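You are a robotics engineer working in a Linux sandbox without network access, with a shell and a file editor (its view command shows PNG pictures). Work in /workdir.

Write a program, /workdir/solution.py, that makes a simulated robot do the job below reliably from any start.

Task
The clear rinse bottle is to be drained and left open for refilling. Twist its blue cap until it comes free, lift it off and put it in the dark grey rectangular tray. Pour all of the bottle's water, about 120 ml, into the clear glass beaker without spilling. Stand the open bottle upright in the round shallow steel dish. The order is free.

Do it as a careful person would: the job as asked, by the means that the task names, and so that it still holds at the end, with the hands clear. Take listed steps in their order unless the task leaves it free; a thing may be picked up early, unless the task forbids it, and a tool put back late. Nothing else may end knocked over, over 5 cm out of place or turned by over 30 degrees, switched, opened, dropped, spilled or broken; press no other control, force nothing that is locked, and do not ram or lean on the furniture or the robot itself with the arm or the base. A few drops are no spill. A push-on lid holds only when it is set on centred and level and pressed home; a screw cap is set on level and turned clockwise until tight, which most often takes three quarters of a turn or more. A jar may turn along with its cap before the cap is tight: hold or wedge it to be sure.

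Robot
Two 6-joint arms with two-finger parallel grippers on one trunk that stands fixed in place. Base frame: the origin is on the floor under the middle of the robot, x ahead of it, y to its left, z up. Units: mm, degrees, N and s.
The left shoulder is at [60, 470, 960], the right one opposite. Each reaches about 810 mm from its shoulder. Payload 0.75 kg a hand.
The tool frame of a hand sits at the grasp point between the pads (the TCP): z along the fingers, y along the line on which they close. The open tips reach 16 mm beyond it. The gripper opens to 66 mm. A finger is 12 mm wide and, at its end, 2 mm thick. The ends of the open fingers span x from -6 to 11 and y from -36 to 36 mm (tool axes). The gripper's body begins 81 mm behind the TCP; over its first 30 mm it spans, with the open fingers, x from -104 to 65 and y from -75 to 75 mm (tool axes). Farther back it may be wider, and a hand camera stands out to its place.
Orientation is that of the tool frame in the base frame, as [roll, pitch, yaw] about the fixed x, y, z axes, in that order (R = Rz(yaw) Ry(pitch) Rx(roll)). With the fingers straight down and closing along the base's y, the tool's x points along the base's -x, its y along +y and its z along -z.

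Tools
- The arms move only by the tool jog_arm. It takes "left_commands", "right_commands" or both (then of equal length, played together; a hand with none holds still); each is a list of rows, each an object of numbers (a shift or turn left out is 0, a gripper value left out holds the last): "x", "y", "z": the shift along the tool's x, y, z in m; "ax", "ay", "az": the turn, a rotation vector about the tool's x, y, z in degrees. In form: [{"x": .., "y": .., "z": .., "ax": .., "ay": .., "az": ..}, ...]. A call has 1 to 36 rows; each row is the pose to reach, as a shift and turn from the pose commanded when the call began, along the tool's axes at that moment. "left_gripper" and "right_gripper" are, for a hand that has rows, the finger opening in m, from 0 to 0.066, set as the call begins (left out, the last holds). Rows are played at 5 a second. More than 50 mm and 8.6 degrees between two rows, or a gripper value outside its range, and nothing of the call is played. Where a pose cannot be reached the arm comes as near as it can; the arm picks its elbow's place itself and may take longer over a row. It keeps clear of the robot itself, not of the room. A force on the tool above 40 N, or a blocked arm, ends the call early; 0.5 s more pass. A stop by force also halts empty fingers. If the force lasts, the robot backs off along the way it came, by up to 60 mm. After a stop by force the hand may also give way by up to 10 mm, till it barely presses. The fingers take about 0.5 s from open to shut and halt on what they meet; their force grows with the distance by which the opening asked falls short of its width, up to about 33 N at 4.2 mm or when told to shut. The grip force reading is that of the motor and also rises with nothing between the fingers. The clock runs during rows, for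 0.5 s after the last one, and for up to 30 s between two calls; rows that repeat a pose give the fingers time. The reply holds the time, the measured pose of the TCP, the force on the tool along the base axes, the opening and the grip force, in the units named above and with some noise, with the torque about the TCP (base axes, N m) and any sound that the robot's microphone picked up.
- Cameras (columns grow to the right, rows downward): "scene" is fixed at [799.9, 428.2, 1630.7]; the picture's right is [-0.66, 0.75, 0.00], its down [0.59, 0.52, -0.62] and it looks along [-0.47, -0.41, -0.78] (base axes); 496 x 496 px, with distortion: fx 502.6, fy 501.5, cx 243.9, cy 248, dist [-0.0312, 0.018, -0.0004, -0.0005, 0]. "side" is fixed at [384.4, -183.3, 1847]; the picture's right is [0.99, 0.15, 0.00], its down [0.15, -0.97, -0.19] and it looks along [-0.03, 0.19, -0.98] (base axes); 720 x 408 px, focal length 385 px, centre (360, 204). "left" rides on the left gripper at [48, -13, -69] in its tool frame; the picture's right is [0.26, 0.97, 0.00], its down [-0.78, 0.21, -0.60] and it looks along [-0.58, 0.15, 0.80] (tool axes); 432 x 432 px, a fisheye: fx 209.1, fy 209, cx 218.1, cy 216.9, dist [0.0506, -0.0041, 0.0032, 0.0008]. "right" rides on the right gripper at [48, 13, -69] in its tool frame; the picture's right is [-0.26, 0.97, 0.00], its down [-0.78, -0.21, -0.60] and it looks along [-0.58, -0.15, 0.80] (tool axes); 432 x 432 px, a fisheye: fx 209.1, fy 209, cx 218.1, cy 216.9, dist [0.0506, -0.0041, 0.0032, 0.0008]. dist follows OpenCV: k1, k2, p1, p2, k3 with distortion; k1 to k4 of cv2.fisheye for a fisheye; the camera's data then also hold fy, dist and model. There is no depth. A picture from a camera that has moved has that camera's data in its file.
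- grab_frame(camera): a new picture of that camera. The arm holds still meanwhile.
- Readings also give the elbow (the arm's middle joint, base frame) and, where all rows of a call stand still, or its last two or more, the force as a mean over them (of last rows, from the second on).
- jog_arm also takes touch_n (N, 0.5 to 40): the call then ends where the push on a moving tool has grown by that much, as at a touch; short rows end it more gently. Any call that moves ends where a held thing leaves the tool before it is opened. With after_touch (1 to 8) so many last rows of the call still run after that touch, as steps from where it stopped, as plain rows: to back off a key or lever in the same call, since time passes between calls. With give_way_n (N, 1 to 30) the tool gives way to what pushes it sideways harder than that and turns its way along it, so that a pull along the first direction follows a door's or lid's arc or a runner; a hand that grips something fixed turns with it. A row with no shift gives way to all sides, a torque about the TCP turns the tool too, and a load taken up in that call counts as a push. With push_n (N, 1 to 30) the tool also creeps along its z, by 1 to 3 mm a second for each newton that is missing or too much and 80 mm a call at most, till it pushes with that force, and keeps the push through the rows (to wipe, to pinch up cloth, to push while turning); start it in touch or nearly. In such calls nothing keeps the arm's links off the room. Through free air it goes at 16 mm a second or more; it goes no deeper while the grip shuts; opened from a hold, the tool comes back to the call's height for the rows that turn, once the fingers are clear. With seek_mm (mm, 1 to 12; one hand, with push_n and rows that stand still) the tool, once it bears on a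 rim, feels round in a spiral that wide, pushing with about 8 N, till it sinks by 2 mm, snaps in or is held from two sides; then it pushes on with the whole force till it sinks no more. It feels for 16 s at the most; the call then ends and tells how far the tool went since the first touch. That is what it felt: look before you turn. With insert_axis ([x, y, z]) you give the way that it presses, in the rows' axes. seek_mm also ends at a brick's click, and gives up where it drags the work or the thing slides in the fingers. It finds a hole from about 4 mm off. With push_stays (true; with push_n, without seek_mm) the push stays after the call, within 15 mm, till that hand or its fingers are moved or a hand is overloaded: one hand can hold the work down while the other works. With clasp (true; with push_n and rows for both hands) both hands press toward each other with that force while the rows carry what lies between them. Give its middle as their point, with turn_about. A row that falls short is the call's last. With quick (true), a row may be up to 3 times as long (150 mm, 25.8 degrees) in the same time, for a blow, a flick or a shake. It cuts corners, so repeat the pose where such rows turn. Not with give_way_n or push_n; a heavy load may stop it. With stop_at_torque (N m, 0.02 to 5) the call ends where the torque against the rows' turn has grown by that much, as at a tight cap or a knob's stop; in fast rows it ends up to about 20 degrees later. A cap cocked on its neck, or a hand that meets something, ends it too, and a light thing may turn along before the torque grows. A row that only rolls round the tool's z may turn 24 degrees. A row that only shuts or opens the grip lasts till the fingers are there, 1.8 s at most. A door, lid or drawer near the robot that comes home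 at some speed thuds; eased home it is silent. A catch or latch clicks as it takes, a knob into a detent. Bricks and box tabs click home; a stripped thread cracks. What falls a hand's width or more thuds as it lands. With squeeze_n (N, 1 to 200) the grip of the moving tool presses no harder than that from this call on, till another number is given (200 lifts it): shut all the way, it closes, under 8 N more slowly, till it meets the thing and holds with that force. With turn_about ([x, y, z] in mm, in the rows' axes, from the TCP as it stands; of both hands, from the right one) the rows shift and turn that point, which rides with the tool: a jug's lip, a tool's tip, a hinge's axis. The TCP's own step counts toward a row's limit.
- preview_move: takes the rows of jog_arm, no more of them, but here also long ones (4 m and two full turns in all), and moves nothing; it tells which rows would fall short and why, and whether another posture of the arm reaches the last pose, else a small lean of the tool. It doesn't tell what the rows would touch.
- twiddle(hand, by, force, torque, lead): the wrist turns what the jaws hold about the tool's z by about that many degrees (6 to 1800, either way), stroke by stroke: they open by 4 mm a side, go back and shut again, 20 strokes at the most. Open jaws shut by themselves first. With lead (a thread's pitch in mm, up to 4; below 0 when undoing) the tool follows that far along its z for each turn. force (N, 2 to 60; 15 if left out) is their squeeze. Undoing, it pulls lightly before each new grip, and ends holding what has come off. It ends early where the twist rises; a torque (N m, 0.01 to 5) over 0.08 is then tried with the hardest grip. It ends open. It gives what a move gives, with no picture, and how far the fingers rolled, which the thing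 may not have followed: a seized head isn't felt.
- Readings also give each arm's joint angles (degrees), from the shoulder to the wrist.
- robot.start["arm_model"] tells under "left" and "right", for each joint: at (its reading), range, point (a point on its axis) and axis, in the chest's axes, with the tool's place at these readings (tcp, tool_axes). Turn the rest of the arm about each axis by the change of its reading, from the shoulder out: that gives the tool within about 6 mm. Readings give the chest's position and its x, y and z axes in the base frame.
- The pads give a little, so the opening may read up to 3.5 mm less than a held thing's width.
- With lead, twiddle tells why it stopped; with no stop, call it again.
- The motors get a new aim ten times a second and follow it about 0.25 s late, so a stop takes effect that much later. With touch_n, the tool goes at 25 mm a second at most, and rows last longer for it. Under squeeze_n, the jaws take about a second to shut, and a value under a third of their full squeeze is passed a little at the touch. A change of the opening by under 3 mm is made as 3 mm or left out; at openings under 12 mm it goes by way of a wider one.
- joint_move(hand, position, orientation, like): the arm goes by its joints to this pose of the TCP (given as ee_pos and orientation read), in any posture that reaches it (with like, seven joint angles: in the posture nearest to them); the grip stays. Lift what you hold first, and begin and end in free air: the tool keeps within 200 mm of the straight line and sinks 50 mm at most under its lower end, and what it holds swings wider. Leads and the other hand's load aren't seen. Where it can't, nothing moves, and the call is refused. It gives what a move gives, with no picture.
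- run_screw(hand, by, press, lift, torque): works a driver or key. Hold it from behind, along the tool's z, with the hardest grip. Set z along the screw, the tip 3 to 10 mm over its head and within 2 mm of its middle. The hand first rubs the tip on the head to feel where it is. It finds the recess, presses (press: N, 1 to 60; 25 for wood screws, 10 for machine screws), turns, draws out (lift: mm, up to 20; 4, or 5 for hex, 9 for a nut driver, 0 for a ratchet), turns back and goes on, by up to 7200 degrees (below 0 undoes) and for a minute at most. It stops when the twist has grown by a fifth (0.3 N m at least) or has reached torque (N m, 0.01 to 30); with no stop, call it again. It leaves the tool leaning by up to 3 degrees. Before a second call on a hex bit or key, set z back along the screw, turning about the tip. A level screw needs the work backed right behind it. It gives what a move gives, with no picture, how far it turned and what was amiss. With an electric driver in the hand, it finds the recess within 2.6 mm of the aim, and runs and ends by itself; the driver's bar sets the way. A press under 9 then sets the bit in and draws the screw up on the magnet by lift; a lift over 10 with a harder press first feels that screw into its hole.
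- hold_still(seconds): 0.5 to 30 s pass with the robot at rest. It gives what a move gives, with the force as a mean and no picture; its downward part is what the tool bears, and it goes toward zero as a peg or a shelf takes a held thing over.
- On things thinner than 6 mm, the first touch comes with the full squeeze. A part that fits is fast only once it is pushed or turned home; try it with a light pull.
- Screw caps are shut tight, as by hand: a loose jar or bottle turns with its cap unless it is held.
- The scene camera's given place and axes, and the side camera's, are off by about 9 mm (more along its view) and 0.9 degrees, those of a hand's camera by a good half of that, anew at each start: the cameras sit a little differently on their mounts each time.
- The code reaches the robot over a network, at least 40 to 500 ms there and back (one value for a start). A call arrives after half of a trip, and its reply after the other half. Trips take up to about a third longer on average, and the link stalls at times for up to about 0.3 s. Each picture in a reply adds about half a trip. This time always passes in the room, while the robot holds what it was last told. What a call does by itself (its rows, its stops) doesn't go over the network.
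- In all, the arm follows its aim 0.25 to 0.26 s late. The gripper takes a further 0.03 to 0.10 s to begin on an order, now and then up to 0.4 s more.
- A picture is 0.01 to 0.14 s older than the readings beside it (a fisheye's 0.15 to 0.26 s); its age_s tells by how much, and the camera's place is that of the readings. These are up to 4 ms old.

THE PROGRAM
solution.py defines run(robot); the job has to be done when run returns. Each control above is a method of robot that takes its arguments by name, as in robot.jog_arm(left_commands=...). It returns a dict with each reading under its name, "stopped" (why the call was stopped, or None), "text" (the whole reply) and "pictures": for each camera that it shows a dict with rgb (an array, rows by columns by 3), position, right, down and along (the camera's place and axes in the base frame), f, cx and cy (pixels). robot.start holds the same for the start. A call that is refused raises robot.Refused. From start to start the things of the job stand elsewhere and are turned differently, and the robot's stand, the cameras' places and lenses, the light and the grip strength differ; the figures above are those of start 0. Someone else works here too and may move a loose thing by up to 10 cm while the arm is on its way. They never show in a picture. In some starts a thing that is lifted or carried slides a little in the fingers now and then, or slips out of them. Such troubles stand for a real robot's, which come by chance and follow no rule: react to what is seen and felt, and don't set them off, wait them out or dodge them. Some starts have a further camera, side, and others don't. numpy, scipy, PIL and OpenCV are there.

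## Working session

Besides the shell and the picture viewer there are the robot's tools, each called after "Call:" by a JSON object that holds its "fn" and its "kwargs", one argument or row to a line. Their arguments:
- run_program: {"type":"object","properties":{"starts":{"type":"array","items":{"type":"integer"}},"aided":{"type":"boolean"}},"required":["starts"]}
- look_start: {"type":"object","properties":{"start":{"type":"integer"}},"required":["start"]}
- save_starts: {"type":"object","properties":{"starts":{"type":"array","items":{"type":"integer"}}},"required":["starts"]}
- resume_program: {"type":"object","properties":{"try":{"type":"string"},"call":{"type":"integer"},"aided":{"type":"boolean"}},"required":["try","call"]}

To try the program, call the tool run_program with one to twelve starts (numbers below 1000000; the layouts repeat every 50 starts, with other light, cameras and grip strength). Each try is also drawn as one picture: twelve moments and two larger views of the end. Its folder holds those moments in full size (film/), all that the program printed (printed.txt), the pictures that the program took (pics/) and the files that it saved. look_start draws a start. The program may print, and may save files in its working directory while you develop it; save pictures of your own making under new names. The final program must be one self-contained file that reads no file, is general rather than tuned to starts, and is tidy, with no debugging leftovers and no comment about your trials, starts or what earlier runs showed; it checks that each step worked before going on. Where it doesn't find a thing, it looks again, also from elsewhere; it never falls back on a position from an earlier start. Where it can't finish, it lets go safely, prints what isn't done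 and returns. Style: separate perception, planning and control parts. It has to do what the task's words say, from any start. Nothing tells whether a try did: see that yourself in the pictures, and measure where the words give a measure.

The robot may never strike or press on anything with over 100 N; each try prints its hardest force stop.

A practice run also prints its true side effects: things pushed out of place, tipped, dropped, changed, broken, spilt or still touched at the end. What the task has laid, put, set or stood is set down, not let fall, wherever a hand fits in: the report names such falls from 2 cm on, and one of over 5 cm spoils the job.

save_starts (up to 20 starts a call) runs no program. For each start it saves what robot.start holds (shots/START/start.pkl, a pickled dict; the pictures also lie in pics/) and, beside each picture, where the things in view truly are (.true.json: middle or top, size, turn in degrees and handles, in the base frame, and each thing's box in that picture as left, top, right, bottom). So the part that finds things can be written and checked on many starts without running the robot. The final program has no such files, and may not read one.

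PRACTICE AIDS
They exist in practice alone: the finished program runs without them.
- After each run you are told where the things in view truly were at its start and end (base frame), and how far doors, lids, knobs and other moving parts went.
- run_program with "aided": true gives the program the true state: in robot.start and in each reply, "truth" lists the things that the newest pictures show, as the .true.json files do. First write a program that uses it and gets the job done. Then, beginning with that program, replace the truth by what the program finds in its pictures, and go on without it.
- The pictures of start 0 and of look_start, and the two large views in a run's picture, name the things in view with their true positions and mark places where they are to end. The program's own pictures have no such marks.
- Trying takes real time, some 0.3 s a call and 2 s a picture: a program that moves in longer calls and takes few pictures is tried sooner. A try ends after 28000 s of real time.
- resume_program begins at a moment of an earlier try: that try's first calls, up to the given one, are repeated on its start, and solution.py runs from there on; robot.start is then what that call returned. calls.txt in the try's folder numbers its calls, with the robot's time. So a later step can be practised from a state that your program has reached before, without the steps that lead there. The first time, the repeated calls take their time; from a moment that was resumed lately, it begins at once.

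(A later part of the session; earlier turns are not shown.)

```bash
cd /workdir; ls; wc -l src/*; cat mk.sh; cat lg.sh
```

```text
__pycache__
crops.py
dev
fing.pkl
fing.py
geo.py
lg.sh
lib.py
mk.sh
mock.py
montage.py
obs.pkl
old
ov.py
pics
runs
shots
show.py
shw.py
solution.py
src
start0
t_ba.py
t_cal.py
t_cap.py
t_dish.py
t_lag.py
t_lag2.py
t_mask.py
t_obs.py
t_plan.py
truth.py
view
z.py
    9 src/00_head.py
  122 src/10_geom.py
  131 src/20_view.py
  204 src/30_shapes.py
  140 src/35_map.py
  130 src/40_plan.py
  274 src/50_arm.py
   47 src/55_scout.py
  386 src/60_job.py
 1443 total
#!/bin/bash
# mk.sh dev/xN.py  -> experiment;  mk.sh -> dev build;  mk.sh final -> clean build
if [ "$1" = final ]; then cat src/*.py > solution.py
elif [ -n "$1" ]; then cat src/[0-5]*.py "$1" dev/harness.py > solution.py
else cat src/*.py dev/harness.py > solution.py; fi
python3 -m py_compile solution.py && wc -l solution.py
#!/bin/bash
# lg.sh RUN [width]
grep -v "^# \|  miss " runs/$1*/log.txt | sed 's/  */ /g' | cut -c1-${2:-200}; grep NOTE runs/$1*/log.txt | grep -v "NOTE \['stops so far[^,]*'\]" | sed 's/ p\[.*NOTE/ /' | cut -c1-250 | head -${3:-12}
```

```bash
cd /workdir; cat src/00_head.py src/10_geom.py src/20_view.py src/30_shapes.py
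```

```text
"""Open the rinse bottle, put its cap in the tray, drain it into the beaker, stand it in the dish."""
import cv2
import numpy as np
from scipy.optimize import least_squares
from scipy.spatial.transform import Rotation

UP = np.array([0.0, 0.0, 1.0])
TABLE_Z = 780.0
SHOULDER, ELBOW, WRIST, HAND_ROLL = np.eye(7)[[1, 3, 5, 6]]


# --------------------------------------------------------------------------- geometry

def unit(v):
    v = np.asarray(v, float)
    return v / np.linalg.norm(v)


def wrap(degrees):
    return (degrees + 180.0) % 360.0 - 180.0


def from_rotvec(degrees):
    return cv2.Rodrigues(np.radians(np.asarray(degrees, float)))[0]


def to_rotvec(R):
    return Rotation.from_matrix(R).as_rotvec(degrees=True)


def turn(axis, degrees):
    return from_rotvec(unit(axis) * degrees)


def angle_between(a, b):
    return np.degrees(np.arccos(np.clip(unit(a) @ unit(b), -1.0, 1.0)))


def swing_onto(a, b):
    """The smallest turn that takes direction a to direction b."""
    axis = np.cross(a, b)
    return turn(axis, angle_between(a, b)) if np.linalg.norm(axis) > 1e-9 else np.eye(3)


def bearing(v):
    return np.degrees(np.arctan2(v[1], v[0]))


def level(heading):
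    return np.array([np.cos(np.radians(heading)), np.sin(np.radians(heading)), 0.0])


def at_height(p, z):
    return np.array([p[0], p[1], z], float)


def gap(a, b):
    """Distance as seen from above."""
    return float(np.hypot(a[0] - b[0], a[1] - b[1]))


def tool_axes(heading, dip, roll=0.0):
    """Fingers along `heading` and `dip` below level; at roll 0 they close level, camera underneath."""
    flat = np.array([[0.0, 0.0, 1.0], [0.0, 1.0, 0.0], [-1.0, 0.0, 0.0]])
    return turn(UP, heading) @ turn([0, 1, 0], dip) @ flat @ turn(UP, roll)


def frame(first, second):
    """Axes of which the first lies along `first` and the second as near to `second` as it can."""
    third = unit(np.cross(first, second))
    return np.c_[unit(first), np.cross(third, unit(first)), third]


class ArmModel:
    """Kinematics of one arm in the base frame; joint angles as the robot reads them."""

    def __init__(self, model, chest):
        self.range = np.array(model["range"], float)
        points = np.array(model["point"] + [model["tcp"]], float) + chest
        axes = np.array(model["axis"], float)
        for i, angle in enumerate(model["at"]):
            if np.linalg.norm(axes[i]) > 0.5:
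                back = turn(axes[i], -angle)
                points[i + 1:] = (points[i + 1:] - points[i]) @ back.T + points[i]
                axes[i + 1:] = axes[i + 1:] @ back.T
        self.shoulder = points[1]
        self.upper = points[3] - points[1]
        self.fore = np.linalg.norm(points[5] - points[3])
        self.hand = np.linalg.norm(points[7] - points[5])
        self.sign = np.sign(axes[:, 2])
        self.crank = angle_between(self.upper, UP)

    def chain(self, q):
        """Joint axes, points on them, TCP and tool axes."""
        y, z = np.array([0.0, 1.0, 0.0]), UP
        R, p = np.eye(3), self.shoulder
        axes, points = np.zeros((7, 3)), np.zeros((7, 3))
        for j, axis, link in ((0, z * self.sign[0], 0 * z), (1, y, self.upper), (3, y, z * self.fore),
                              (4, z * self.sign[4], 0 * z), (5, y, z * self.hand), (6, z * self.sign[6], 0 * z)):
            axes[j], points[j] = R @ axis, p
            R = R @ from_rotvec(axis * q[j])
            p = p + R @ link
        return axes, points, p, R

    def forward(self, q):
        return self.chain(q)[2:]

    def torques(self, q):
        """Gravity torque on each joint (N m): of the arm's own links, and of one kilogram in the hand."""
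        axes, points, p, R = self.chain(q)

        def weight(place, last):
            return (np.cross(place - points, -UP * 0.00981) * axes).sum(1) * (np.arange(7) <= last)

        own = weight(points[[1, 3]].mean(0), 1) + weight(points[[3, 5]].mean(0), 3) + 0.9 * weight(p - 125 * R[:, 2], 6)
        return own, weight(p + R @ [30, 0, -20], 6)

    def inverse(self, p, R):
        """The postures (elbow up, either wrist) that give the pose, joint limits aside."""
        w = p - R[:, 2] * self.hand - self.shoulder
        a, b, dist = np.linalg.norm(self.upper), self.fore, np.linalg.norm(w)
        if not abs(a - b) < dist < a + b:
            return []
        bend = np.degrees(np.arccos((dist ** 2 - a ** 2 - b ** 2) / (2 * a * b)))
        lift = np.degrees(np.arccos((dist ** 2 + a ** 2 - b ** 2) / (2 * a * dist)))
        q1, q3 = angle_between(w, UP) - lift - self.crank, bend + self.crank
        W = (turn(UP, bearing(w)) @ turn([0, 1, 0], q1 + q3)).T @ R
        q4, q5, q6 = bearing(W[:, 2]), angle_between(W[:, 2], UP), bearing([-W[2, 0], W[2, 1]])
        s = self.sign
        return [np.array([s[0] * bearing(w), q1, 0, q3, s[4] * wrap(q4 + half), flip * q5, s[6] * wrap(q6 + half)])
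                for flip, half in ((1, 0), (-1, 180))]


# --------------------------------------------------------------------------- perception: pictures

FINGER_EDGES = np.array([[[8.1, 1.8, 18.2], [17.6, 22.5, -29.0]],
                         [[6.7, 0.3, 16.7], [1.8, 0.2, 16.6]],
                         [[-2.3, 0.6, 13.1], [-24.3, 6.6, -47.6]]])
FINGER_OUTLINE = np.array([[-45, 8, -85], [-24.3, 5, -47.6], [-3, -1, 18], [9.5, 0, 20], [19, 22, -27], [22, 40, -40],
                           [20, 90, -70], [-45, 90, -85]], float)


def sample(image, px):
    px = np.asarray(px, np.float32)
    flat = px.reshape(-1, px.shape[-2], 2)
    out = cv2.remap(image, flat[..., 0], flat[..., 1], cv2.INTER_LINEAR, borderMode=cv2.BORDER_CONSTANT)
    return out.reshape(px.shape[:-1] + image.shape[2:])


def normals_of(px):
    """Unit normals of a sampled curve, to the left of its way as seen in the picture."""
    t = np.gradient(px, axis=-2)
    t /= np.maximum(np.linalg.norm(t, axis=-1, keepdims=True), 1e-9)
    return np.stack([t[..., 1], -t[..., 0]], -1)


def response(before, middle, after, kind):
    """How much three values across an edge look like a rise, a fall, any step or a dark line."""
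    if kind == "line":
        return 0.75 * np.minimum(before, after) + 0.25 * np.maximum(before, after) - middle
    return {"rise": after - before, "fall": before - after, "step": np.abs(after - before)}[kind]


def snap(image, px, normal, reach, kind):
    """Shift along each normal to the strongest edge of that kind, and the edge's strength."""
    s = np.arange(-reach - 2.0, reach + 2.01, 0.5)
    v = sample(image, px[:, None] + normal[:, None] * s[:, None])
    wide = 4 if kind == "line" else 2
    s, n = s[4:-4], len(s)
    e = response(v[:, 4 - wide:n - 4 - wide], v[:, 4:-4], v[:, 4 + wide:n - 4 + wide], kind)
    k = np.argmax(e * (1 - 0.3 * (s / reach) ** 2), axis=1).clip(1, len(s) - 2)
    a, b, c = (e[np.arange(len(px)), k + i] for i in (-1, 0, 1))
    return s[k] + 0.5 * np.clip(0.5 * (a - c) / np.minimum(a - 2 * b + c, -1e-6), -1, 1), b


class View:
    """A picture with its camera's lens and pose."""

    def __init__(self, picture):
        self.rgb = picture["rgb"]
        self.origin = np.array(picture["position"], float)
        u, _, vt = np.linalg.svd(np.array([picture["right"], picture["down"], picture["along"]], float).T)
        self.axes = u @ vt
        self.focal = np.array([picture["f"], picture.get("fy", picture["f"])], float)
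        self.centre = np.array([picture["cx"], picture["cy"]], float) - 0.5
        self.dist = np.array(picture.get("dist", np.zeros(5)), float)
        self.fisheye = picture.get("model") == "fisheye"
        colour = cv2.GaussianBlur(self.rgb.astype(np.float32), (0, 0), 0.6)
        self.grey = np.log(colour.mean(2) + 15)
        self.blue = (colour[..., 2] - colour[..., :2].mean(2)) / 100
        self.valid = np.zeros(self.grey.shape, np.float32)
        self.valid[3:-3, 3:-3] = 1
        if self.fisheye:
            rows, cols = np.indices(self.grey.shape)
            self.valid[np.hypot(cols - self.centre[0], rows - self.centre[1]) > 1.15 * self.focal[0]] = 0

    def pixels(self, c):
        """Pixels of points given in the camera's own axes."""
        k = self.dist
        if self.fisheye:
            r = np.maximum(np.hypot(c[..., 0], c[..., 1]), 1e-9)
            t = np.minimum(np.arctan2(r, c[..., 2]), 1.7)
            t2 = t * t
            xy = c[..., :2] * (t * (1 + t2 * (k[0] + t2 * (k[1] + t2 * (k[2] + t2 * k[3])))) / r)[..., None]
        else:
            xy = c[..., :2] / np.maximum(c[..., 2:], 1.0)
            x, y = xy[..., 0], xy[..., 1]
            r2 = np.minimum(x * x + y * y, 2.0)
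            g = 1 + r2 * (k[0] + r2 * (k[1] + r2 * k[4]))
            xy = np.stack([x * g + 2 * k[2] * x * y + k[3] * (r2 + 2 * x * x),
                           y * g + k[2] * (r2 + 2 * y * y) + 2 * k[3] * x * y], -1)
        return xy * self.focal + self.centre

    def project(self, points):
        return self.pixels((np.asarray(points, float) - self.origin) @ self.axes)

    def sees(self, points):
        return sample(self.valid, self.project(np.atleast_2d(points))) > 0.99

    def plan(self, channel, xs, ys, z):
        """A channel of the picture laid out on a level plane, rows along x."""
        grid = np.stack(np.broadcast_arrays(xs[:, None], ys[None, :], float(z)), -1)
        px = self.project(grid)
        return sample(channel, px), sample(self.valid, px) > 0.99

    def hide(self, outline):
        """Leave out what lies behind a closed outline."""
        ring = np.concatenate([np.linspace(a, b, 8) for a, b in zip(outline, np.roll(outline, -1, 0))])
        px = np.round(self.project(ring)).astype(np.int32)
        cv2.fillPoly(self.valid, [px], 0)
        cv2.polylines(self.valid, [px], True, 0, 5)

    def hide_fingers(self, p, R, width):
        for side in (-1, 1):
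            self.hide(p + ((FINGER_OUTLINE + [0, width / 2, 0]) * [1, side, 1]) @ R.T)


def fit_mount(view, p, R, width):
    """Pose of a hand camera in its tool frame, from the edges of the fingers in its picture."""
    origin, axes = R.T @ (view.origin - p), R.T @ view.axes
    points, normals = [], []
    for side in (-1, 1):
        for (a, b), count, sign in zip(FINGER_EDGES, (16, 4, 16), (1, -1, -1)):
            edge = (np.linspace(a, b, count + 2)[1:-1] + [0, width / 2, 0]) * [1, side, 1]
            points.append(edge)
            normals.append(normals_of(view.pixels((edge - origin) @ axes)) * sign * side)
    points, normals = np.concatenate(points), np.concatenate(normals)
    span = np.arange(-16, 16.1, 1.0)
    shifts = np.stack(np.meshgrid(span, span[4:-4], span), -1).reshape(-1, 1, 3)
    px = view.pixels((points - origin - shifts) @ axes)
    score = np.clip(sample(view.grey, px + 2 * normals) - sample(view.grey, px - 2 * normals), -0.5, 0.8).mean(1)

    def drawn(v):
        return view.pixels((points - origin - v[:3]) @ from_rotvec(v[3:]) @ axes)

    v = np.r_[shifts[score.argmax(), 0], 0, 0, 0]
    for reach in (4, 2.5):
        shift, strength = snap(view.grey, drawn(v), normals, reach, "rise")
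        found, weight = drawn(v) + normals * shift[:, None], np.clip((strength - 0.15) / 0.3, 0, 1) / 0.3
        v = least_squares(lambda v: np.r_[((drawn(v) - found) * normals).sum(1) * weight, v / [6, 6, 6, .3, .3, .3]],
                          v, loss="soft_l1").x
    return origin + v[:3], from_rotvec(v[3:]) @ axes, score.max()


# --------------------------------------------------------------------------- perception: things

CELL = 2.0


def arc(radius, z, start=0.0, stop=360.0, step=7.5):
    a = np.radians(np.linspace(start, stop, max(3, int(abs(stop - start) / step))))
    return np.c_[radius * np.cos(a), radius * np.sin(a), np.full(len(a), float(z))]


def cylinder_outline(eye, radius, bottom, top):
    """Silhouette of an upright cylinder."""
    facing, half = bearing(eye), np.degrees(np.arccos(min(1.0, radius / max(np.hypot(*eye[:2]), 1e-6))))
    near, far = (facing - half, facing + half), (facing + half, facing + 360 - half)
    curves = [arc(radius, top, *(far if eye[2] > top else near))]
    if half > 6:
        curves.append(arc(radius, bottom, *(near if eye[2] > bottom else far)))
        curves += [np.linspace(at_height(radius * level(a), bottom), at_height(radius * level(a), top), 8)[1:-1]
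                   for a in near]
    return curves


def match(view, channel, kind, xs, ys, z, outlines, strong):
    """For each outline (points and inward normals), the share of it that shows as an edge around each cell."""
    pad = int(max(np.abs(points).max() for points, _ in outlines) / CELL) + 2
    more = CELL * np.arange(1, pad + 1)
    image, valid = view.plan(channel, *(np.r_[v[0] - more[::-1], v, v[-1] + more] for v in (xs, ys)), z)
    valid = cv2.erode(valid.astype(np.uint8), np.ones((5, 5), np.uint8))
    stride = 2.0 if kind == "line" else 1.3
    maps = {}

    def edges(way):
        if way not in maps:
            dx, dy = stride * level(way)[:2]
            before, after = (cv2.warpAffine(image, np.float32([[1, 0, s * dy], [0, 1, s * dx]]), image.shape[::-1])
                             for s in (1, -1))
            e = np.clip(response(before, image, after, kind) / strong, -1, 1).astype(np.float32)
            e = np.where(valid, cv2.dilate(e, np.ones((2, 2), np.uint8)), np.float32(0.25))
            maps[way] = np.where(valid, e - cv2.blur(np.maximum(e, 0), (15, 15)) * 0.5, e)
        return maps[way]

    scores = np.zeros((len(outlines), len(xs), len(ys)), np.float32)
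    for score, (points, normals) in zip(scores, outlines):
        for (i, j), normal in zip(np.round(points[:, :2] / CELL).astype(int) + pad, normals):
            score += edges(15 * round(bearing(normal) / 15) % 360)[i:i + len(xs), j:j + len(ys)] / len(points)
    return scores


def rings(radius, scales):
    return [(arc(radius * s, 0)[:-1], -arc(1, 0)[:-1]) for s in scales]


class Shape:
    """A thing's look, and the height `z` at which its origin is expected.

    `contrast` is that of a clear edge and `blur` the model's own error in mm. A sighting counts if it is seen from
    at least the slope `steepness`, shows the share `least` of its edges and fits better than `doubt`.
    """

    def __init__(self, name, above_table):
        self.name, self.z = name, TABLE_Z + above_table


class Cap(Shape):
    """Ribbed blue cylinder; its origin is its middle."""
    radius, height = 23.1, 26.0
    contrast, blur = 0.12, 0.5
    steepness, least, doubt = -1.0, 0.65, 0.8

    def edges(self, view, eye):
        return [(c, view.blue, "rise") for c in cylinder_outline(eye, self.radius, -self.height / 2, self.height / 2)]

    def scores(self, view, xs, ys, z):
        blue = np.clip((view.blue - 0.08) / 0.12, 0, 1).astype(np.float32)
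        return match(view, cv2.GaussianBlur(blue, (0, 0), 1.0), "rise", xs, ys, z + self.height / 2,
                     rings(self.radius, (0.9, 1.0, 1.1, 1.2)), 0.3).max(0), None


class Beaker(Shape):
    """Glass whose rim shows as a thin dark ring; its origin is the middle of the rim."""
    radius, contrast, blur = 34.0, 0.06, 0.7
    steepness, least, doubt = 0.5, 0.75, 0.75

    def edges(self, view, eye):
        return [(arc(self.radius, 0), view.grey, "line")]

    def scores(self, view, xs, ys, z):
        return match(view, view.grey, "line", xs, ys, z, rings(self.radius, (0.92, 0.96, 1.0, 1.04, 1.08)),
                     0.08).max(0), None


class Mouth(Beaker):
    """The open bottle's mouth, a smaller ring of the same look."""
    radius, contrast, blur = 17.0, 0.06, 1.5


class Dish(Shape):
    """Steel dish; its origin is the middle of the rim."""
    radius, floor_radius, depth = 72.0, 65.5, 40.0
    contrast, blur = 0.08, 4.0
    steepness, least, doubt = 0.85, 0.7, 0.6

    def edges(self, view, eye):
        floor = arc(self.floor_radius, -self.depth, bearing(eye), bearing(eye) + 360)
        through = floor + (eye - floor) * self.depth / (eye[2] + self.depth)
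        floor = floor[np.hypot(through[:, 0], through[:, 1]) < self.radius - 6]
        return [(c, view.grey, kind) for c, kind in ((arc(self.radius, 0), "fall"), (floor, "rise")) if len(c) > 3]

    def scores(self, view, xs, ys, z):
        scales = (0.94, 0.97, 1.0, 1.03, 1.06)
        rim = match(view, view.grey, "fall", xs, ys, z, rings(self.radius, scales), 0.2).max(0)
        floor = match(view, view.grey, "rise", xs, ys, z - self.depth, rings(self.floor_radius, scales), 0.2).max(0)
        return 0.5 * (rim + cv2.dilate(floor, np.ones((5, 5), np.uint8))), None


class Tray(Shape):
    """Dark rectangular tray; its origin is the middle of the rim."""
    half, height = np.array([107.8, 63.2, 0.0]), 25.0
    contrast, blur = 0.2, 1.5
    steepness, least, doubt = 0.6, 0.45, 0.75

    def sides(self):
        for out in np.array([[1, 0, 0], [0, 1, 0], [-1, 0, 0], [0, -1, 0]]):
            reach = np.cross(UP, out) * (self.half - 12)
            count = int(np.linalg.norm(reach) / 6)
            yield np.linspace(out * self.half - reach, out * self.half + reach, count), out

    def edges(self, view, eye):
        return [(side - UP * self.height * ((eye - side[0]) @ out > 0), view.grey, "fall") for side, out in self.sides()]

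    def scores(self, view, xs, ys, z):
        points = np.concatenate([side for side, _ in self.sides()])
        normals = np.concatenate([np.tile(-out, (len(side), 1)) for side, out in self.sides()])
        yaws = np.arange(0, 180, 5.0)
        turns = [turn(UP, yaw) for yaw in yaws]
        soft = cv2.GaussianBlur(view.grey, (0, 0), 2.5)
        scores = match(view, soft, "fall", xs, ys, z, [(points @ R.T, normals @ R.T) for R in turns], 0.15)
        return scores.max(0), yaws[scores.argmax(0)]


class Sighting:
    """A shape fitted to the edges in one view: place, axes, spread of the place, and how well it fits."""

    def __init__(self, shape, view, place, axes, reaches=(9, 6, 3, 2), lean=2.5):
        self.shape, self.view = shape, view
        x = np.r_[place, 0, 0, 0]
        for reach in reaches:
            points, found, normals, weight, shown = self.trace(x[:3], from_rotvec(x[3:]) @ axes, reach)

            def misfit(x):
                drawn = view.project(x[:3] + points @ (from_rotvec(x[3:]) @ axes).T)
                return np.r_[((drawn - found) * normals).sum(1) * weight / max(0.5, 0.2 * reach),
                             x[3:] / [lean, lean, 10], (x[:3] - place) / 25]

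            fit = least_squares(misfit, x, loss="cauchy", max_nfev=12)
            x = fit.x
        self.place, self.axes = x[:3], from_rotvec(x[3:]) @ axes
        self.spread = np.linalg.inv(fit.jac.T @ fit.jac + 1e-4 * np.eye(6))[:3, :3]
        self.shown = shown.mean()
        self.quality = ((np.abs(fit.fun[:len(points)]) < 1.6) * weight).sum() / max(shown.sum(), 1)

    def trace(self, place, axes, reach):
        view, parts = self.view, []
        for points, channel, kind in self.shape.edges(view, (view.origin - place) @ axes):
            px = view.project(place + points @ axes.T)
            normals = normals_of(px)
            normals *= np.sign(((view.project(place) - px) * normals).sum(1).sum())
            shift, strength = snap(channel, px, normals, reach, kind)
            found = px + normals * shift[:, None]
            shown = (sample(view.valid, px) > 0.99) & (sample(view.valid, found) > 0.99)
            parts.append((points, found, normals, np.clip(2 * strength / self.shape.contrast - 1, 0, 1) * shown, shown))
        return (np.concatenate(column) for column in zip(*parts))


def search(shape, view, low, high, count=3):
    """The best fits of a shape whose origin lies at its height between the corners `low` and `high`."""
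    xs, ys = (np.arange(a, b, CELL) for a, b in zip(low[:2], high[:2]))
    score, yaws = shape.scores(view, xs, ys, shape.z)
    sightings = []
    for _ in range(count):
        i, j = np.unravel_index(score.argmax(), score.shape)
        if score[i, j] < 0.3:
            break
        axes = turn(UP, 0 if yaws is None else yaws[i, j])
        sightings.append(Sighting(shape, view, np.array([xs[i], ys[j], shape.z]), axes, (5, 3, 2)))
        score[np.hypot(xs[:, None] - xs[i], ys - ys[j]) < 30] = 0
    return sightings


def stream_shows(view, lip, across):
    """Whether a thin bright line hangs under the lip."""
    drop = np.arange(8.0, 40.0, 2.0)[:, None, None]
    aside = np.arange(-10, 10.1, 0.5)[:, None] + np.linspace(-0.3, 0.3, 7) * (drop - drop.mean())
    before, middle, after = (sample(view.grey, view.project(lip - UP * drop[..., None] + across * (aside + s)[..., None]))
                             for s in (-3, 0, 3))
    return np.median(middle - np.maximum(before, after), axis=0).max() > 0.022


BOTTLE_HEIGHT, DISH_FLOOR, TRAY_FLOOR = 136.0, 14.0, 4.0
BEAKER, DISH, TRAY = Beaker("beaker", 95), Dish("dish", 42), Tray("tray", 24)
CAP, LOOSE_CAP = Cap("capped bottle", 129.5), Cap("loose cap", 15)
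MOUTH, MOUTH_IN_DISH = Mouth("open bottle", BOTTLE_HEIGHT), Mouth("bottle in the dish", BOTTLE_HEIGHT + DISH_FLOOR)
```

```bash
cd /workdir; cat src/35_map.py src/40_plan.py
```

```text
# --------------------------------------------------------------------------- perception: the map

class Eye:
    """A hand camera on an arm whose joints read off by unknown amounts.

    `errors` holds the seven joint offsets, then a small turn and shift of the camera on its mount.
    """
    SPREAD = np.array([1.2, 1.2, 0.01, 1.2, 3.0, 3.0, 3.0, 0.5, 0.5, 0.5, 1.0, 1.0, 1.0])

    def __init__(self, model):
        self.model = model
        self.errors = np.zeros(13)
        self.mount = None

    def pose(self, reading):
        """Place and axes of the camera at these joint readings."""
        p, R = self.model.forward(reading + self.errors[:7])
        return p + R @ (self.mount[0] + self.errors[10:]), R @ from_rotvec(self.errors[7:10]) @ self.mount[1]

    def slopes(self, reading, point):
        """How a point that rides with the camera moves with each error."""
        axes, pivots, _, R = self.model.chain(reading + self.errors[:7])
        origin = self.pose(reading)[0]
        return np.c_[np.radians(np.cross(axes, point - pivots)).T, np.radians(np.cross(R.T, point - origin)).T, R]


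class Map:
    """Places of the things on the table and the errors of both arms, adjusted together to all sightings."""

    def __init__(self, eyes):
        self.eyes = list(eyes)
        self.places, self.heights = [], []
        self.current, self.axes = {}, {}
        self.records = []
        self.spread = np.diag(np.tile(Eye.SPREAD, len(self.eyes)) ** 2)

    def __contains__(self, shape):
        return shape in self.current

    def __getitem__(self, shape):
        return self.places[self.current[shape]].copy()

    def forget(self, shape):
        self.current.pop(shape, None)

    def expect(self, shape, place):
        """Give a thing a new place, of which there is no sighting yet."""
        self.current[shape] = len(self.places)
        self.places.append(place)
        self.heights.append(shape.z)
        self.adjust()

    def record(self, sighting, index):
        view = sighting.view
        local = (sighting.place - view.origin) @ view.axes
        spread = view.axes.T @ sighting.spread @ view.axes + np.outer(local, local) * 0.012 ** 2
        return view.eye, view.reading, index, local, spread + np.eye(3) * (sighting.shape.blur ** 2 + 0.5)

    def linearise(self, record):
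        """Miss, slopes over all unknowns and spread of one record, in the base frame."""
        eye, reading, index, local, spread = record
        origin, axes = eye.pose(reading)
        seen = origin + axes @ local
        slopes = np.zeros((3, 13 * len(self.eyes) + 3 * len(self.places)))
        k = 13 * self.eyes.index(eye)
        slopes[:, k:k + 13] = eye.slopes(reading, seen)
        if index is None:
            return seen, slopes, axes @ spread @ axes.T
        k = 13 * len(self.eyes) + 3 * index
        slopes[:, k:k + 3] = -np.eye(3)
        return seen - self.places[index], slopes, axes @ spread @ axes.T

    def surprise(self, sighting):
        """How far, in standard deviations, a sighting lies from the thing's height and from its known place."""
        seen, slopes, spread = self.linearise(self.record(sighting, None))
        high = abs(seen[2] - sighting.shape.z) / np.sqrt((slopes @ self.spread @ slopes.T + spread)[2, 2] + 4)
        if sighting.shape not in self:
            return high, np.inf
        miss, slopes, spread = self.linearise(self.record(sighting, self.current[sighting.shape]))
        return high, np.sqrt(miss @ np.linalg.solve(slopes @ self.spread @ slopes.T + spread + np.eye(3), miss))

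    def add(self, sighting):
        """Take a sighting in; a thing that is not where it was gets a new place."""
        shape = sighting.shape
        if self.surprise(sighting)[1] > 4.5:
            self.expect(shape, self.linearise(self.record(sighting, None))[0])
        self.axes[shape] = sighting.axes
        self.records.append(self.record(sighting, self.current[shape]))
        self.adjust()

    def adjust(self):
        split = 13 * len(self.eyes)
        prior = np.r_[np.tile(Eye.SPREAD, len(self.eyes)), np.tile([1e3, 1e3, 1.0], len(self.places))] ** -2.0
        for sweep in range(4):
            off = np.concatenate([eye.errors for eye in self.eyes] +
                                 [UP * (p[2] - z) for p, z in zip(self.places, self.heights)])
            normal, pull = np.diag(prior), prior * off
            for record in self.records:
                miss, slopes, spread = self.linearise(record)
                weight = np.linalg.inv(spread)
                if sweep:
                    weight /= 1 + miss @ weight @ miss / 9
                normal += slopes.T @ weight @ slopes
                pull += slopes.T @ weight @ miss
            self.spread = np.linalg.inv(normal)
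            step = -self.spread @ pull
            for eye, change in zip(self.eyes, step[:split].reshape(-1, 13)):
                eye.errors += change
            self.places = [p + change for p, change in zip(self.places, step[split:].reshape(-1, 3))]

    def spot(self, view, shape):
        """The sighting of a thing in a view, if there is a trustworthy one."""
        if shape in self:
            low, high = self[shape][:2] - 125, self[shape][:2] + 125
        else:
            low, high = np.maximum([190, -640], view.origin[:2] - 360), np.minimum([740, 640], view.origin[:2] + 360)
        best, best_rank = None, shape.doubt
        for sighting in search(shape, view, low, high):
            way = view.origin - sighting.place
            high_by, off_by = self.surprise(sighting)
            is_bottle = shape is BEAKER and any(gap(sighting.place, self[top]) < 55 for top in (CAP, MOUTH) if top in self)
            plausible = np.linalg.norm(way) < 480 and unit(way)[2] > shape.steepness and high_by < 3.5
            rank = sighting.quality + 0.15 * (off_by < 4.5)
            if plausible and not is_bottle and sighting.shown > shape.least and rank > best_rank:
                best, best_rank = sighting, rank
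        return best

    def observe(self, view, *shapes):
        """Take in what a view shows of these things; returns the sightings by thing."""
        seen = {}
        for shape in shapes:
            sighting = self.spot(view, shape)
            if sighting:
                self.add(sighting)
                view.origin, view.axes = view.eye.pose(view.reading)
                sighting.place = view.origin + view.axes @ self.records[-1][3]
                seen[shape] = sighting
        return seen


# --------------------------------------------------------------------------- planning

BOTTLE_PROFILE = np.array([[0.0, 35.0], [88.0, 35.0], [116.0, 20.0], [136.0, 20.0]])  # height, radius
LIP_RADIUS, CAP_BELOW_MOUTH = 18.0, 6.5
GRIP_HEIGHT, GRIP_DEPTH, GRIP_DIP = 82.0, 22.0, 12.0  # the bottle fits only deep between the flaring fingers
CARRY_Z = BEAKER.z + 25
TWIST_PLACE = np.array([355.0, -130.0, CARRY_Z])
WAIT_PLACE = np.array([440.0, 170.0, CARRY_Z + 20])
BENCH_MIDDLE = np.array([400.0, 50.0, 0.0])
PLATFORM_FRONT, PLATFORM_Z = 200.0, 833.0
ROLLS = np.arange(50.0, 136.0, 5.0)
HAND_CORNERS = np.array([[x, y, z] for x, half, z in (
    (4, 38, 16), (4, 48, -17), (-24, 52, -50), (20, 60, -50), (0, 75, -81), (20, 75, -111), (-102, 21, -96),
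    (-111, 21, -117), (52, 24, -66), (65, 24, -80), (40, 40, -150), (45, 45, -200)) for y in (-half, 0, half)], float)


class Hold:
    """How the bottle sits in the hand: the middle of its mouth and its axis, in tool axes."""

    def __init__(self, tool, mouth, axis=UP):
        p, R = tool
        self.mouth, self.axis = (mouth - p) @ R, axis @ R

    def placed(self, tool):
        p, R = tool
        return p + R @ self.mouth, R @ self.axis

    def surface(self):
        heights = np.arange(0, BOTTLE_HEIGHT + 1, 8.0)
        skin = np.concatenate([arc(np.interp(h, *BOTTLE_PROFILE.T), h - BOTTLE_HEIGHT, step=20) for h in heights])
        return self.mouth + skin @ swing_onto(UP, self.axis).T

    def lowest(self, tool):
        p, R = tool
        return (p + self.surface() @ R.T)[:, 2].min()

    def upright(self, foot, heading):
        """Tool pose that stands the bottle on `foot`."""
        R = tool_axes(heading, GRIP_DIP)
        R = swing_onto(R @ self.axis, UP) @ R
        return foot + UP * BOTTLE_HEIGHT - R @ self.mouth, R


def viewpoint(arm, target, distance, dip, veer):
    """Tool pose whose camera has the target in the clear part of its picture."""
    R = tool_axes(arm.heading_to(target) + veer, dip)
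    return target - R @ (distance * turn([0, 1, 0], -10) @ UP + [48, 0, -69]), R


def side_pose(place, heading, back, z):
    """Tool pose with the TCP `back` before a place and at height z, fingers almost level."""
    return at_height(place - level(heading) * back, z), tool_axes(heading, GRIP_DIP)


def grasp_pose(foot, heading):
    dip = np.radians(GRIP_DIP)
    return side_pose(foot, heading, -GRIP_DEPTH * np.cos(dip), foot[2] + GRIP_HEIGHT - GRIP_DEPTH * np.sin(dip))


def twisting_pose(holder, cap, axis, height):
    """Tool pose on the cap's axis, with the hand's bulk turned away from the arm that holds the bottle."""
    R = swing_onto(UP, axis) @ tool_axes(holder.heading_to(cap) + 180, 90)
    return cap + axis * height - 2 * R[:, 0], R


def best_heading(arm, place, obstacles):
    """Heading for a hand round the bottle at `place`: clear of the obstacles (rim, radius) and easy for the arm."""
    def cost(veer):
        p, R = grasp_pose(at_height(place, TABLE_Z), arm.heading_to(place) + veer)
        if arm.solve(p, R) is None:
            return np.inf
        points = p + HAND_CORNERS @ R.T
        room = np.maximum(points[:, 0] - PLATFORM_FRONT, points[:, 2] - PLATFORM_Z).min()
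        for rim, radius in obstacles:
            room = min(room, np.maximum(np.hypot(*(points - rim)[:, :2].T) - radius, points[:, 2] - rim[2]).min())
        cramped = 215 - gap(p - R[:, 2] * arm.model.hand, arm.model.shoulder)
        return 0.2 * abs(veer) + 3 * max(0, 16 - room) + 0.3 * max(0, cramped)

    return arm.heading_to(place) + min(range(-50, 51, 5), key=cost)


def pouring_postures(arm, hold, beaker):
    """A posture high over the beaker and one for each of ROLLS; None if the beaker is out of reach.

    The bottle rolls about the line from the wrist to its lip, so the wrist joints alone do the pouring and the
    lip stays put. Before the water comes, the shoulder holds the bottle's body clear of the rim.
    """
    lip = beaker - 14 * level(arm.heading_to(beaker) - 70) + UP * 26
    lever = UP * arm.model.hand + hold.mouth + LIP_RADIUS * unit(np.cross(UP, hold.axis))
    ahead = tool_axes(arm.heading_to(lip), 5)[:, 2]
    wrist, unrolled = lip - ahead * np.linalg.norm(lever), frame(ahead, UP) @ frame(lever, hold.axis).T
    body = np.vstack([hold.surface(), HAND_CORNERS])
    postures, q, lift = [], None, 0.0
    for roll in ROLLS[::-1]:
        R = turn(ahead, roll) @ unrolled
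        p = wrist + R[:, 2] * arm.model.hand
        q = arm.solve(p, R, q, least_bend=20.0)
        if q is None:
            return None
        points = p + body @ R.T
        beside = np.maximum(np.hypot(*(points - beaker)[:, :2].T) - BEAKER.radius - 8, 0)
        per_degree = np.radians(np.hypot(*(points - arm.model.shoulder)[:, :2].T))
        floor = np.maximum(beaker[2] + 12 - 2 * beside, TABLE_Z + 60)
        lift = max(lift, ((floor - points[:, 2]) / per_degree).max())
        postures.insert(0, q - SHOULDER * lift)
    return q - SHOULDER * ((CARRY_Z - points[:, 2]) / per_degree).max(), postures


def pouring_place(arm, hold, beaker):
    """The nearest place toward the middle of the bench at which the beaker can be poured into with ease."""
    way = unit(at_height(BENCH_MIDDLE - beaker, 0))
    for shift in np.arange(0.0, gap(beaker, BENCH_MIDDLE), 5.0):
        if pouring_postures(arm, hold, beaker + way * shift):
            return beaker + way * (shift + 15)
    return at_height(BENCH_MIDDLE, beaker[2])


def overhead_axes(arm, *places):
    """Tool axes, as steep as can be, with which the arm reaches these places and the air above them."""
    for dip in range(90, 54, -5):
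        R = tool_axes(arm.heading_to(places[0]), dip)
        if all(arm.solve(p + UP * up, R, least_bend=35.0) is not None for p in places for up in (-20, 90)):
            return R
    return None


def lies_in_tray(cap, tray, axes):
    return bool(np.all(np.abs((cap - tray) @ axes)[:2] < TRAY.half[:2] - CAP.radius + 4))
```

```bash
cd /workdir; cat src/50_arm.py src/55_scout.py
```

```text
# --------------------------------------------------------------------------- control: the arms

class Trouble(Exception):
    """A step could not be done."""


class ForceStop(Trouble):
    """The robot ended a move at its force limit."""


class Link:
    """The robot and its newest readings."""

    def __init__(self, robot):
        self.robot = robot
        self.readings = dict(robot.start)

    def call(self, name, **arguments):
        try:
            reply = getattr(self.robot, name)(**arguments)
        except self.robot.Refused as refusal:
            raise Trouble(f"{name} was refused: {refusal}") from refusal
        self.readings.update(reply)
        return reply


class Arm:
    """Moves one arm by true poses, allowing for its joint offsets and for the friction in its soft joints."""
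    # Reading less aim (degrees) after a joint has turned up (first row) or down: at no load, and per N m.
    LAG = np.array([[-0.2, -0.4, 0, -0.15, -0.2, -0.2, -0.25], [0.2, 0.85, 0, 0.35, 0.2, 0.3, 0.25]])
    LAG_PER_OWN = np.array([[0, 0.075, 0, 0.0, 0, 0.1, 0], [0, 0.21, 0, 0.12, 0, 0.3, 0]])
    LAG_PER_HELD = np.array([[0, 0.45, 0, 0.5, 1.5, 1.0, 3.0], [0, 0.7, 0, 0.65, 1.5, 1.2, 3.0]])
    LEARNING = np.array([0.4, 0.6, 0, 0.4, 0.1, 0.3, 0.1])
    OPEN = 66.0

    def __init__(self, link, name):
        self.link, self.name = link, name
        start = link.robot.start
        self.model = ArmModel(start["arm_model"][name], np.array(start["chest position"], float))
        self.eye = Eye(self.model)
        self.learnt = np.zeros((2, 7))
        self.load = 0.0
        self.held_cap = None  # its middle, in the tool's axes
        self.free_bend = 60.0  # with its elbow bent more than this, the arm can fold in one go
        self.aim = self.reading
        self.mount_score = 0.0

    @property
    def reading(self):
        return np.array(self.link.readings[self.name + "_joint angles"], float)

    @property
    def width(self):
        return self.link.readings[self.name + "_width"]

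    @property
    def joints(self):
        return self.reading + self.eye.errors[:7]

    @property
    def pose(self):
        return self.model.forward(self.joints)

    @property
    def bend(self):
        return self.joints[3] - self.model.crank

    def lag(self, q):
        own, held = self.model.torques(q)
        return self.LAG + self.LAG_PER_OWN * own + self.LAG_PER_HELD * held * self.load + self.learnt

    def heading_to(self, point):
        return bearing(point - self.model.shoulder)

    def solve(self, p, R, near=None, least_bend=8.0):
        """True joint angles for a pose, or None. Without `near`, a level hand gets its wrist bent up, any other down."""
        low, high = self.model.range.T + self.eye.errors[:7]
        found = [q for q in self.model.inverse(p, R)
                 if np.all((q > low + 3) & (q < high - 3) | (low == high)) and q[3] - self.model.crank > least_bend]
        if near is None:
            return min(found, default=None, key=lambda q: q[5] if R[2, 2] > -0.4 else abs(q[4]))
        return min(found, default=None, key=lambda q: np.abs(q - near).sum())

    def posture(self, p, R, near=None):
        q = self.solve(p, R, near)
        if q is None:
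            raise Trouble(f"the {self.name} arm cannot reach {np.round(p)}")
        return q

    def row(self, start, aim):
        """Shift (m) and turn (degrees) from one joint aim to another, in the first one's tool axes."""
        (p0, R0), (p, R) = self.model.forward(start), self.model.forward(aim)
        return np.r_[(p - p0) @ R0 / 1000, to_rotvec(R0.T @ R)]

    def aim_at(self, q):
        """Go to a true posture by the joints; returns why the robot stopped, if it did."""
        aim = q - self.eye.errors[:7] - self.lag(q).mean(0)
        place, axes = self.model.forward(aim)
        stopped = self.link.call("joint_move", hand=self.name, position=place.tolist(), like=aim.tolist(),
                                 orientation=Rotation.from_matrix(axes).as_euler("xyz", degrees=True).tolist())["stopped"]
        self.aim = self.reading if stopped else aim
        return stopped

    def halt(self, why):
        """After a stop the robot's aim is unknown: set it anew where the arm stands, and report."""
        self.aim = self.reading
        self.aim_at(self.joints)
        raise (ForceStop if "force" in why else Trouble)(f"the {self.name} arm was {why.split(';')[0]}")

    def send(self, aims, grip=None):
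        """Play these joint aims, a row each."""
        steps = []
        for start, aim in zip([self.aim] + aims, aims):
            row = self.row(start, aim)
            count = int(max(np.linalg.norm(row[:3]) / 0.046, np.linalg.norm(row[3:]) / 8.2)) + 1
            steps += list(np.linspace(start, aim, count + 1)[1:])
        for part in np.array_split(steps, (len(steps) + 35) // 36):
            rows = [dict(zip(("x", "y", "z", "ax", "ay", "az"), self.row(self.aim, aim).tolist())) for aim in part]
            arguments = {self.name + "_commands": rows}
            if grip is not None:
                arguments[self.name + "_gripper"] = grip / 1000
            stopped = self.link.call("jog_arm", **arguments)["stopped"]
            if stopped:
                self.halt(stopped)
            self.aim = part[-1]

    def thread(self, postures, step, spin):
        """Even, eased steps along a chain of postures: at most `step` mm and `spin` degrees each."""
        chain = np.array([self.joints] + list(postures))
        places = np.array([self.model.forward(q)[0] for q in chain])
        turns = np.abs(np.diff(chain, axis=0))
        costs = np.max([np.linalg.norm(np.diff(places, axis=0), axis=1) / step,
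                        turns.sum(1) / (1.6 * spin), turns.max(1) / spin], axis=0)
        along = np.r_[0, np.cumsum(costs + 1e-6)]
        t = np.linspace(0, 1, int(1.3 * along[-1]) + 3)[1:]
        t = along[-1] * (t - 0.3 * np.sin(2 * np.pi * t) / (2 * np.pi))
        return np.array([np.interp(t, along, column) for column in chain.T]).T

    def trace(self, postures, step, spin, learn=False):
        """Run through true postures, each joint aimed ahead by its lag.

        The aims end in the middle of the friction's play, where the joints do not creep.
        """
        path, last = self.thread(postures, step, spin) - self.eye.errors[:7], self.reading
        away = np.abs(path - last) > 0.12
        moves, backward = away.any(0), (path[away.argmax(0), range(7)] < last).astype(int)
        aims = []
        for q in path:
            for j in np.flatnonzero(np.abs(q - last) > 0.12):
                backward[j], last[j] = q[j] < last[j], q[j]
            lag = self.lag(q)
            aims.append(q - np.where(moves, lag[backward, range(7)], lag.mean(0)))
        self.send(aims + aims[-1:] * 2 + [q - lag.mean(0)])
        if learn:
            self.learnt[backward, range(7)] += moves * self.LEARNING * np.clip(self.reading - q, -1.0, 1.0)
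            self.learnt = np.clip(self.learnt, -1.2, 1.2)

    def fold(self, goal, stair, step=25.0, spin=6.0):
        """Go to a posture with shoulder and elbow taking turns, the hand's pitch kept meanwhile.

        When both fold the arm at once, their friction reads as a force on the tool that can reach the limit.
        """
        start = self.joints
        count = int(np.abs(goal - start)[[1, 3]].min() / stair) + 1
        for q in np.linspace(start, goal, count + 1)[1:]:
            raised = self.joints + SHOULDER * (q[1] - self.joints[1])
            p, R = self.model.forward(raised)
            kept = self.solve(p + (self.pose[1] - R)[:, 2] * self.model.hand, self.pose[1], self.joints)
            self.trace([raised if kept is None or np.abs(kept - raised).max() > 25 else kept], step, spin)
            self.trace([q], step, spin)

    def follow(self, postures, step=25.0, spin=6.0, learn=True):
        """Run through true postures; a move that friction has stopped is finished by folding."""
        try:
            self.trace(postures, step, spin, learn)
        except ForceStop:
            change = postures[-1] - self.joints
            if change[1] > -0.5 or abs(change[6] + change[4]) > 45:
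                raise
            self.free_bend = min(85.0, max(self.free_bend, self.bend + 15))
            self.fold(postures[-1], 8.0 if step > 15 else 1.5, step, spin)

    def glide(self, p, R=None, step=25.0, spin=6.0, learn=True):
        """Go straight to a pose."""
        p0, R0 = self.pose
        change = np.zeros(3) if R is None else to_rotvec(R @ R0.T)
        count = int(max(np.linalg.norm(p - p0) / 20, np.linalg.norm(change) / 8)) + 1
        postures = [self.joints]
        for share in np.arange(1, count + 1) / count:
            postures.append(self.posture(p0 + (p - p0) * share, from_rotvec(change * share) @ R0, postures[-1]))
        if np.abs(np.diff(postures, axis=0)).max() > 100:
            raise Trouble(f"the {self.name} wrist would have to flip on its way")
        self.follow(postures[1:], step, spin, learn)

    def settle(self, p, R, step=25.0, spin=6.0, within=1.8):
        """Glide to a pose and take up what is left over."""
        for _ in range(3):
            self.glide(p, R, step, spin)
            if np.linalg.norm(self.pose[0] - p) < within:
                break

    def swing(self, p, R):
        """Go by the joints, in free air and with nothing that could spill."""
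        q = self.posture(p, R)
        if self.aim_at(q):
            self.aim_at(self.joints)
            self.free_bend = min(85.0, max(self.free_bend, self.bend + 15))
            self.draw_in()
            if stopped := self.aim_at(q):
                self.halt(stopped)

    def rise(self, z):
        """Go up to a height: straight where the arm can, else by its shoulder."""
        p, R = self.pose
        if p[2] < z - 5 and self.solve(at_height(p, z), R, self.joints) is not None:
            self.glide(at_height(p, z), step=12, learn=False)
        elif p[2] < z - 5:
            lift = np.degrees((z - p[2]) / gap(p, self.model.shoulder))
            self.follow([self.joints - SHOULDER * lift - ELBOW * 0.8], 12, learn=False)

    def lower(self, p, R, start=10.0):
        """Let a held thing down to where it should rest at tool place p, and on till the arm feels it stand."""
        self.settle(p + UP * start, R, step=10, within=2.5)
        for height in np.r_[np.arange(start - 7, 8, -7), np.arange(2.0, -23, -4)]:
            self.glide(p + UP * height, R, learn=False)
            reached = self.pose[0][2] - p[2]
            if reached - height > 5.0 and reached > 19:
                raise Trouble("something is in the way of the held thing")
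            if reached - height > 3.0 and height < 0:
                return
        raise Trouble("nothing was felt under the held thing")

    def draw_in(self):
        """Bring a stretched arm nearer, rising a little."""
        if self.bend < self.free_bend - 2:
            more = self.free_bend + 3 - self.bend
            self.fold(self.joints + more * (ELBOW - 0.62 * SHOULDER - 0.38 * WRIST * np.cos(np.radians(self.joints[4]))), 9.0)

    def park(self):
        """Go to the waiting place over the arm's own side of the bench."""
        self.draw_in()
        self.swing(np.array([400.0, 300 if self.name == "left" else -330, 1100]), tool_axes(0, 90))

    def grip(self, width):
        self.send([self.aim] * 3, grip=width)
        return self.width

    def look(self):
        """A picture from the hand camera, placed by the calibrated arm."""
        view = View(self.link.call("grab_frame", camera=self.name)["pictures"][self.name])
        if self.mount_score < 0.6 and self.width > self.OPEN - 2:
            readings = self.link.readings
            axes = Rotation.from_euler("xyz", readings[self.name + "_orientation"], degrees=True).as_matrix()
            *mount, score = fit_mount(view, np.array(readings[self.name + "_ee_pos"]), axes, self.width)
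            if score > self.mount_score:
                self.eye.mount, self.mount_score = mount, score
        view.eye, view.reading = self.eye, self.reading
        view.origin, view.axes = self.eye.pose(view.reading)
        view.hide_fingers(*self.pose, self.width)
        if self.held_cap is not None:
            self.measure_cap(view)
        return view

    def measure_cap(self, view):
        """See how the held cap sits between the fingers, and leave it out of the view."""
        p, R = self.pose
        cap = Sighting(CAP, view, p + R @ self.held_cap, swing_onto(UP, -R[:, 2]), (16, 10, 6, 3, 2))
        log("cap in hand", (cap.place - p) @ R, cap.quality, cap.shown, angle_between(cap.axes[:, 2], -R[:, 2]))
        if cap.quality > 0.6:
            self.held_cap = (cap.place - p) @ R
        for z in (-CAP.height / 2, 0, CAP.height / 2):
            view.hide(p + R @ self.held_cap + arc(CAP.radius + 1, z, step=30) @ cap.axes.T)


# --------------------------------------------------------------------------- control: looking for things

class Scout:
    """Points the hand cameras at the bench and keeps the map up to date."""
    ROUND = np.array([[400, 80], [380, 300], [540, 120], [310, 120], [520, 380], [300, 400], [420, -40], [560, -20]])

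    def __init__(self, left, right):
        self.left, self.right = left, right
        self.map = Map([left.eye, right.eye])

    def gaze(self, arm, target, distance, shapes, veer=0.0, steepest=90):
        """Look at a point as steeply as the arm can; returns the sightings of these things."""
        for dip in range(steepest, 39, -10):
            pose = viewpoint(arm, target, distance, dip, veer)
            if arm.solve(*pose, least_bend=52.0) is not None:
                arm.swing(*pose)
                return self.map.observe(arm.look(), *shapes)
        return {}

    def find(self, arm, shape, distance, also=(), veer=0.0):
        """Look at a thing from near by; if it is not about where it was, search the arm's side of the bench."""
        if shape in self.map and shape in self.gaze(arm, self.map[shape], distance, (shape, *also), veer):
            return self.map[shape]
        self.map.forget(shape)
        for x, y in self.ROUND * (1, 1 if arm is self.left else -1):
            if self.gaze(arm, np.array([x, y, max(shape.z, BEAKER.z)]), 280, (shape,), veer):
                if shape in self.gaze(arm, self.map[shape], distance, (shape, *also), veer):
                    return self.map[shape]
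                self.map.forget(shape)
        raise Trouble(f"the {shape.name} was not found")

    def survey(self):
        """Find all four things. Seeing each from several sides also calibrates the arms."""
        left, right = self.left, self.right
        right.park()
        left.park()
        self.map.observe(left.look(), CAP, DISH)
        self.gaze(left, np.array([400.0, 60.0, CAP.z]), 270, (CAP, BEAKER), veer=20)
        self.map.observe(right.look(), TRAY, BEAKER)
        self.find(left, DISH, 270)
        left.park()
        self.gaze(right, np.array([400.0, -60.0, BEAKER.z]), 300, (CAP, BEAKER, TRAY), veer=-20)
        self.find(right, BEAKER, 220, (CAP,), veer=30)
        self.find(right, TRAY, 300, (BEAKER,), veer=-30)
        right.park()
```

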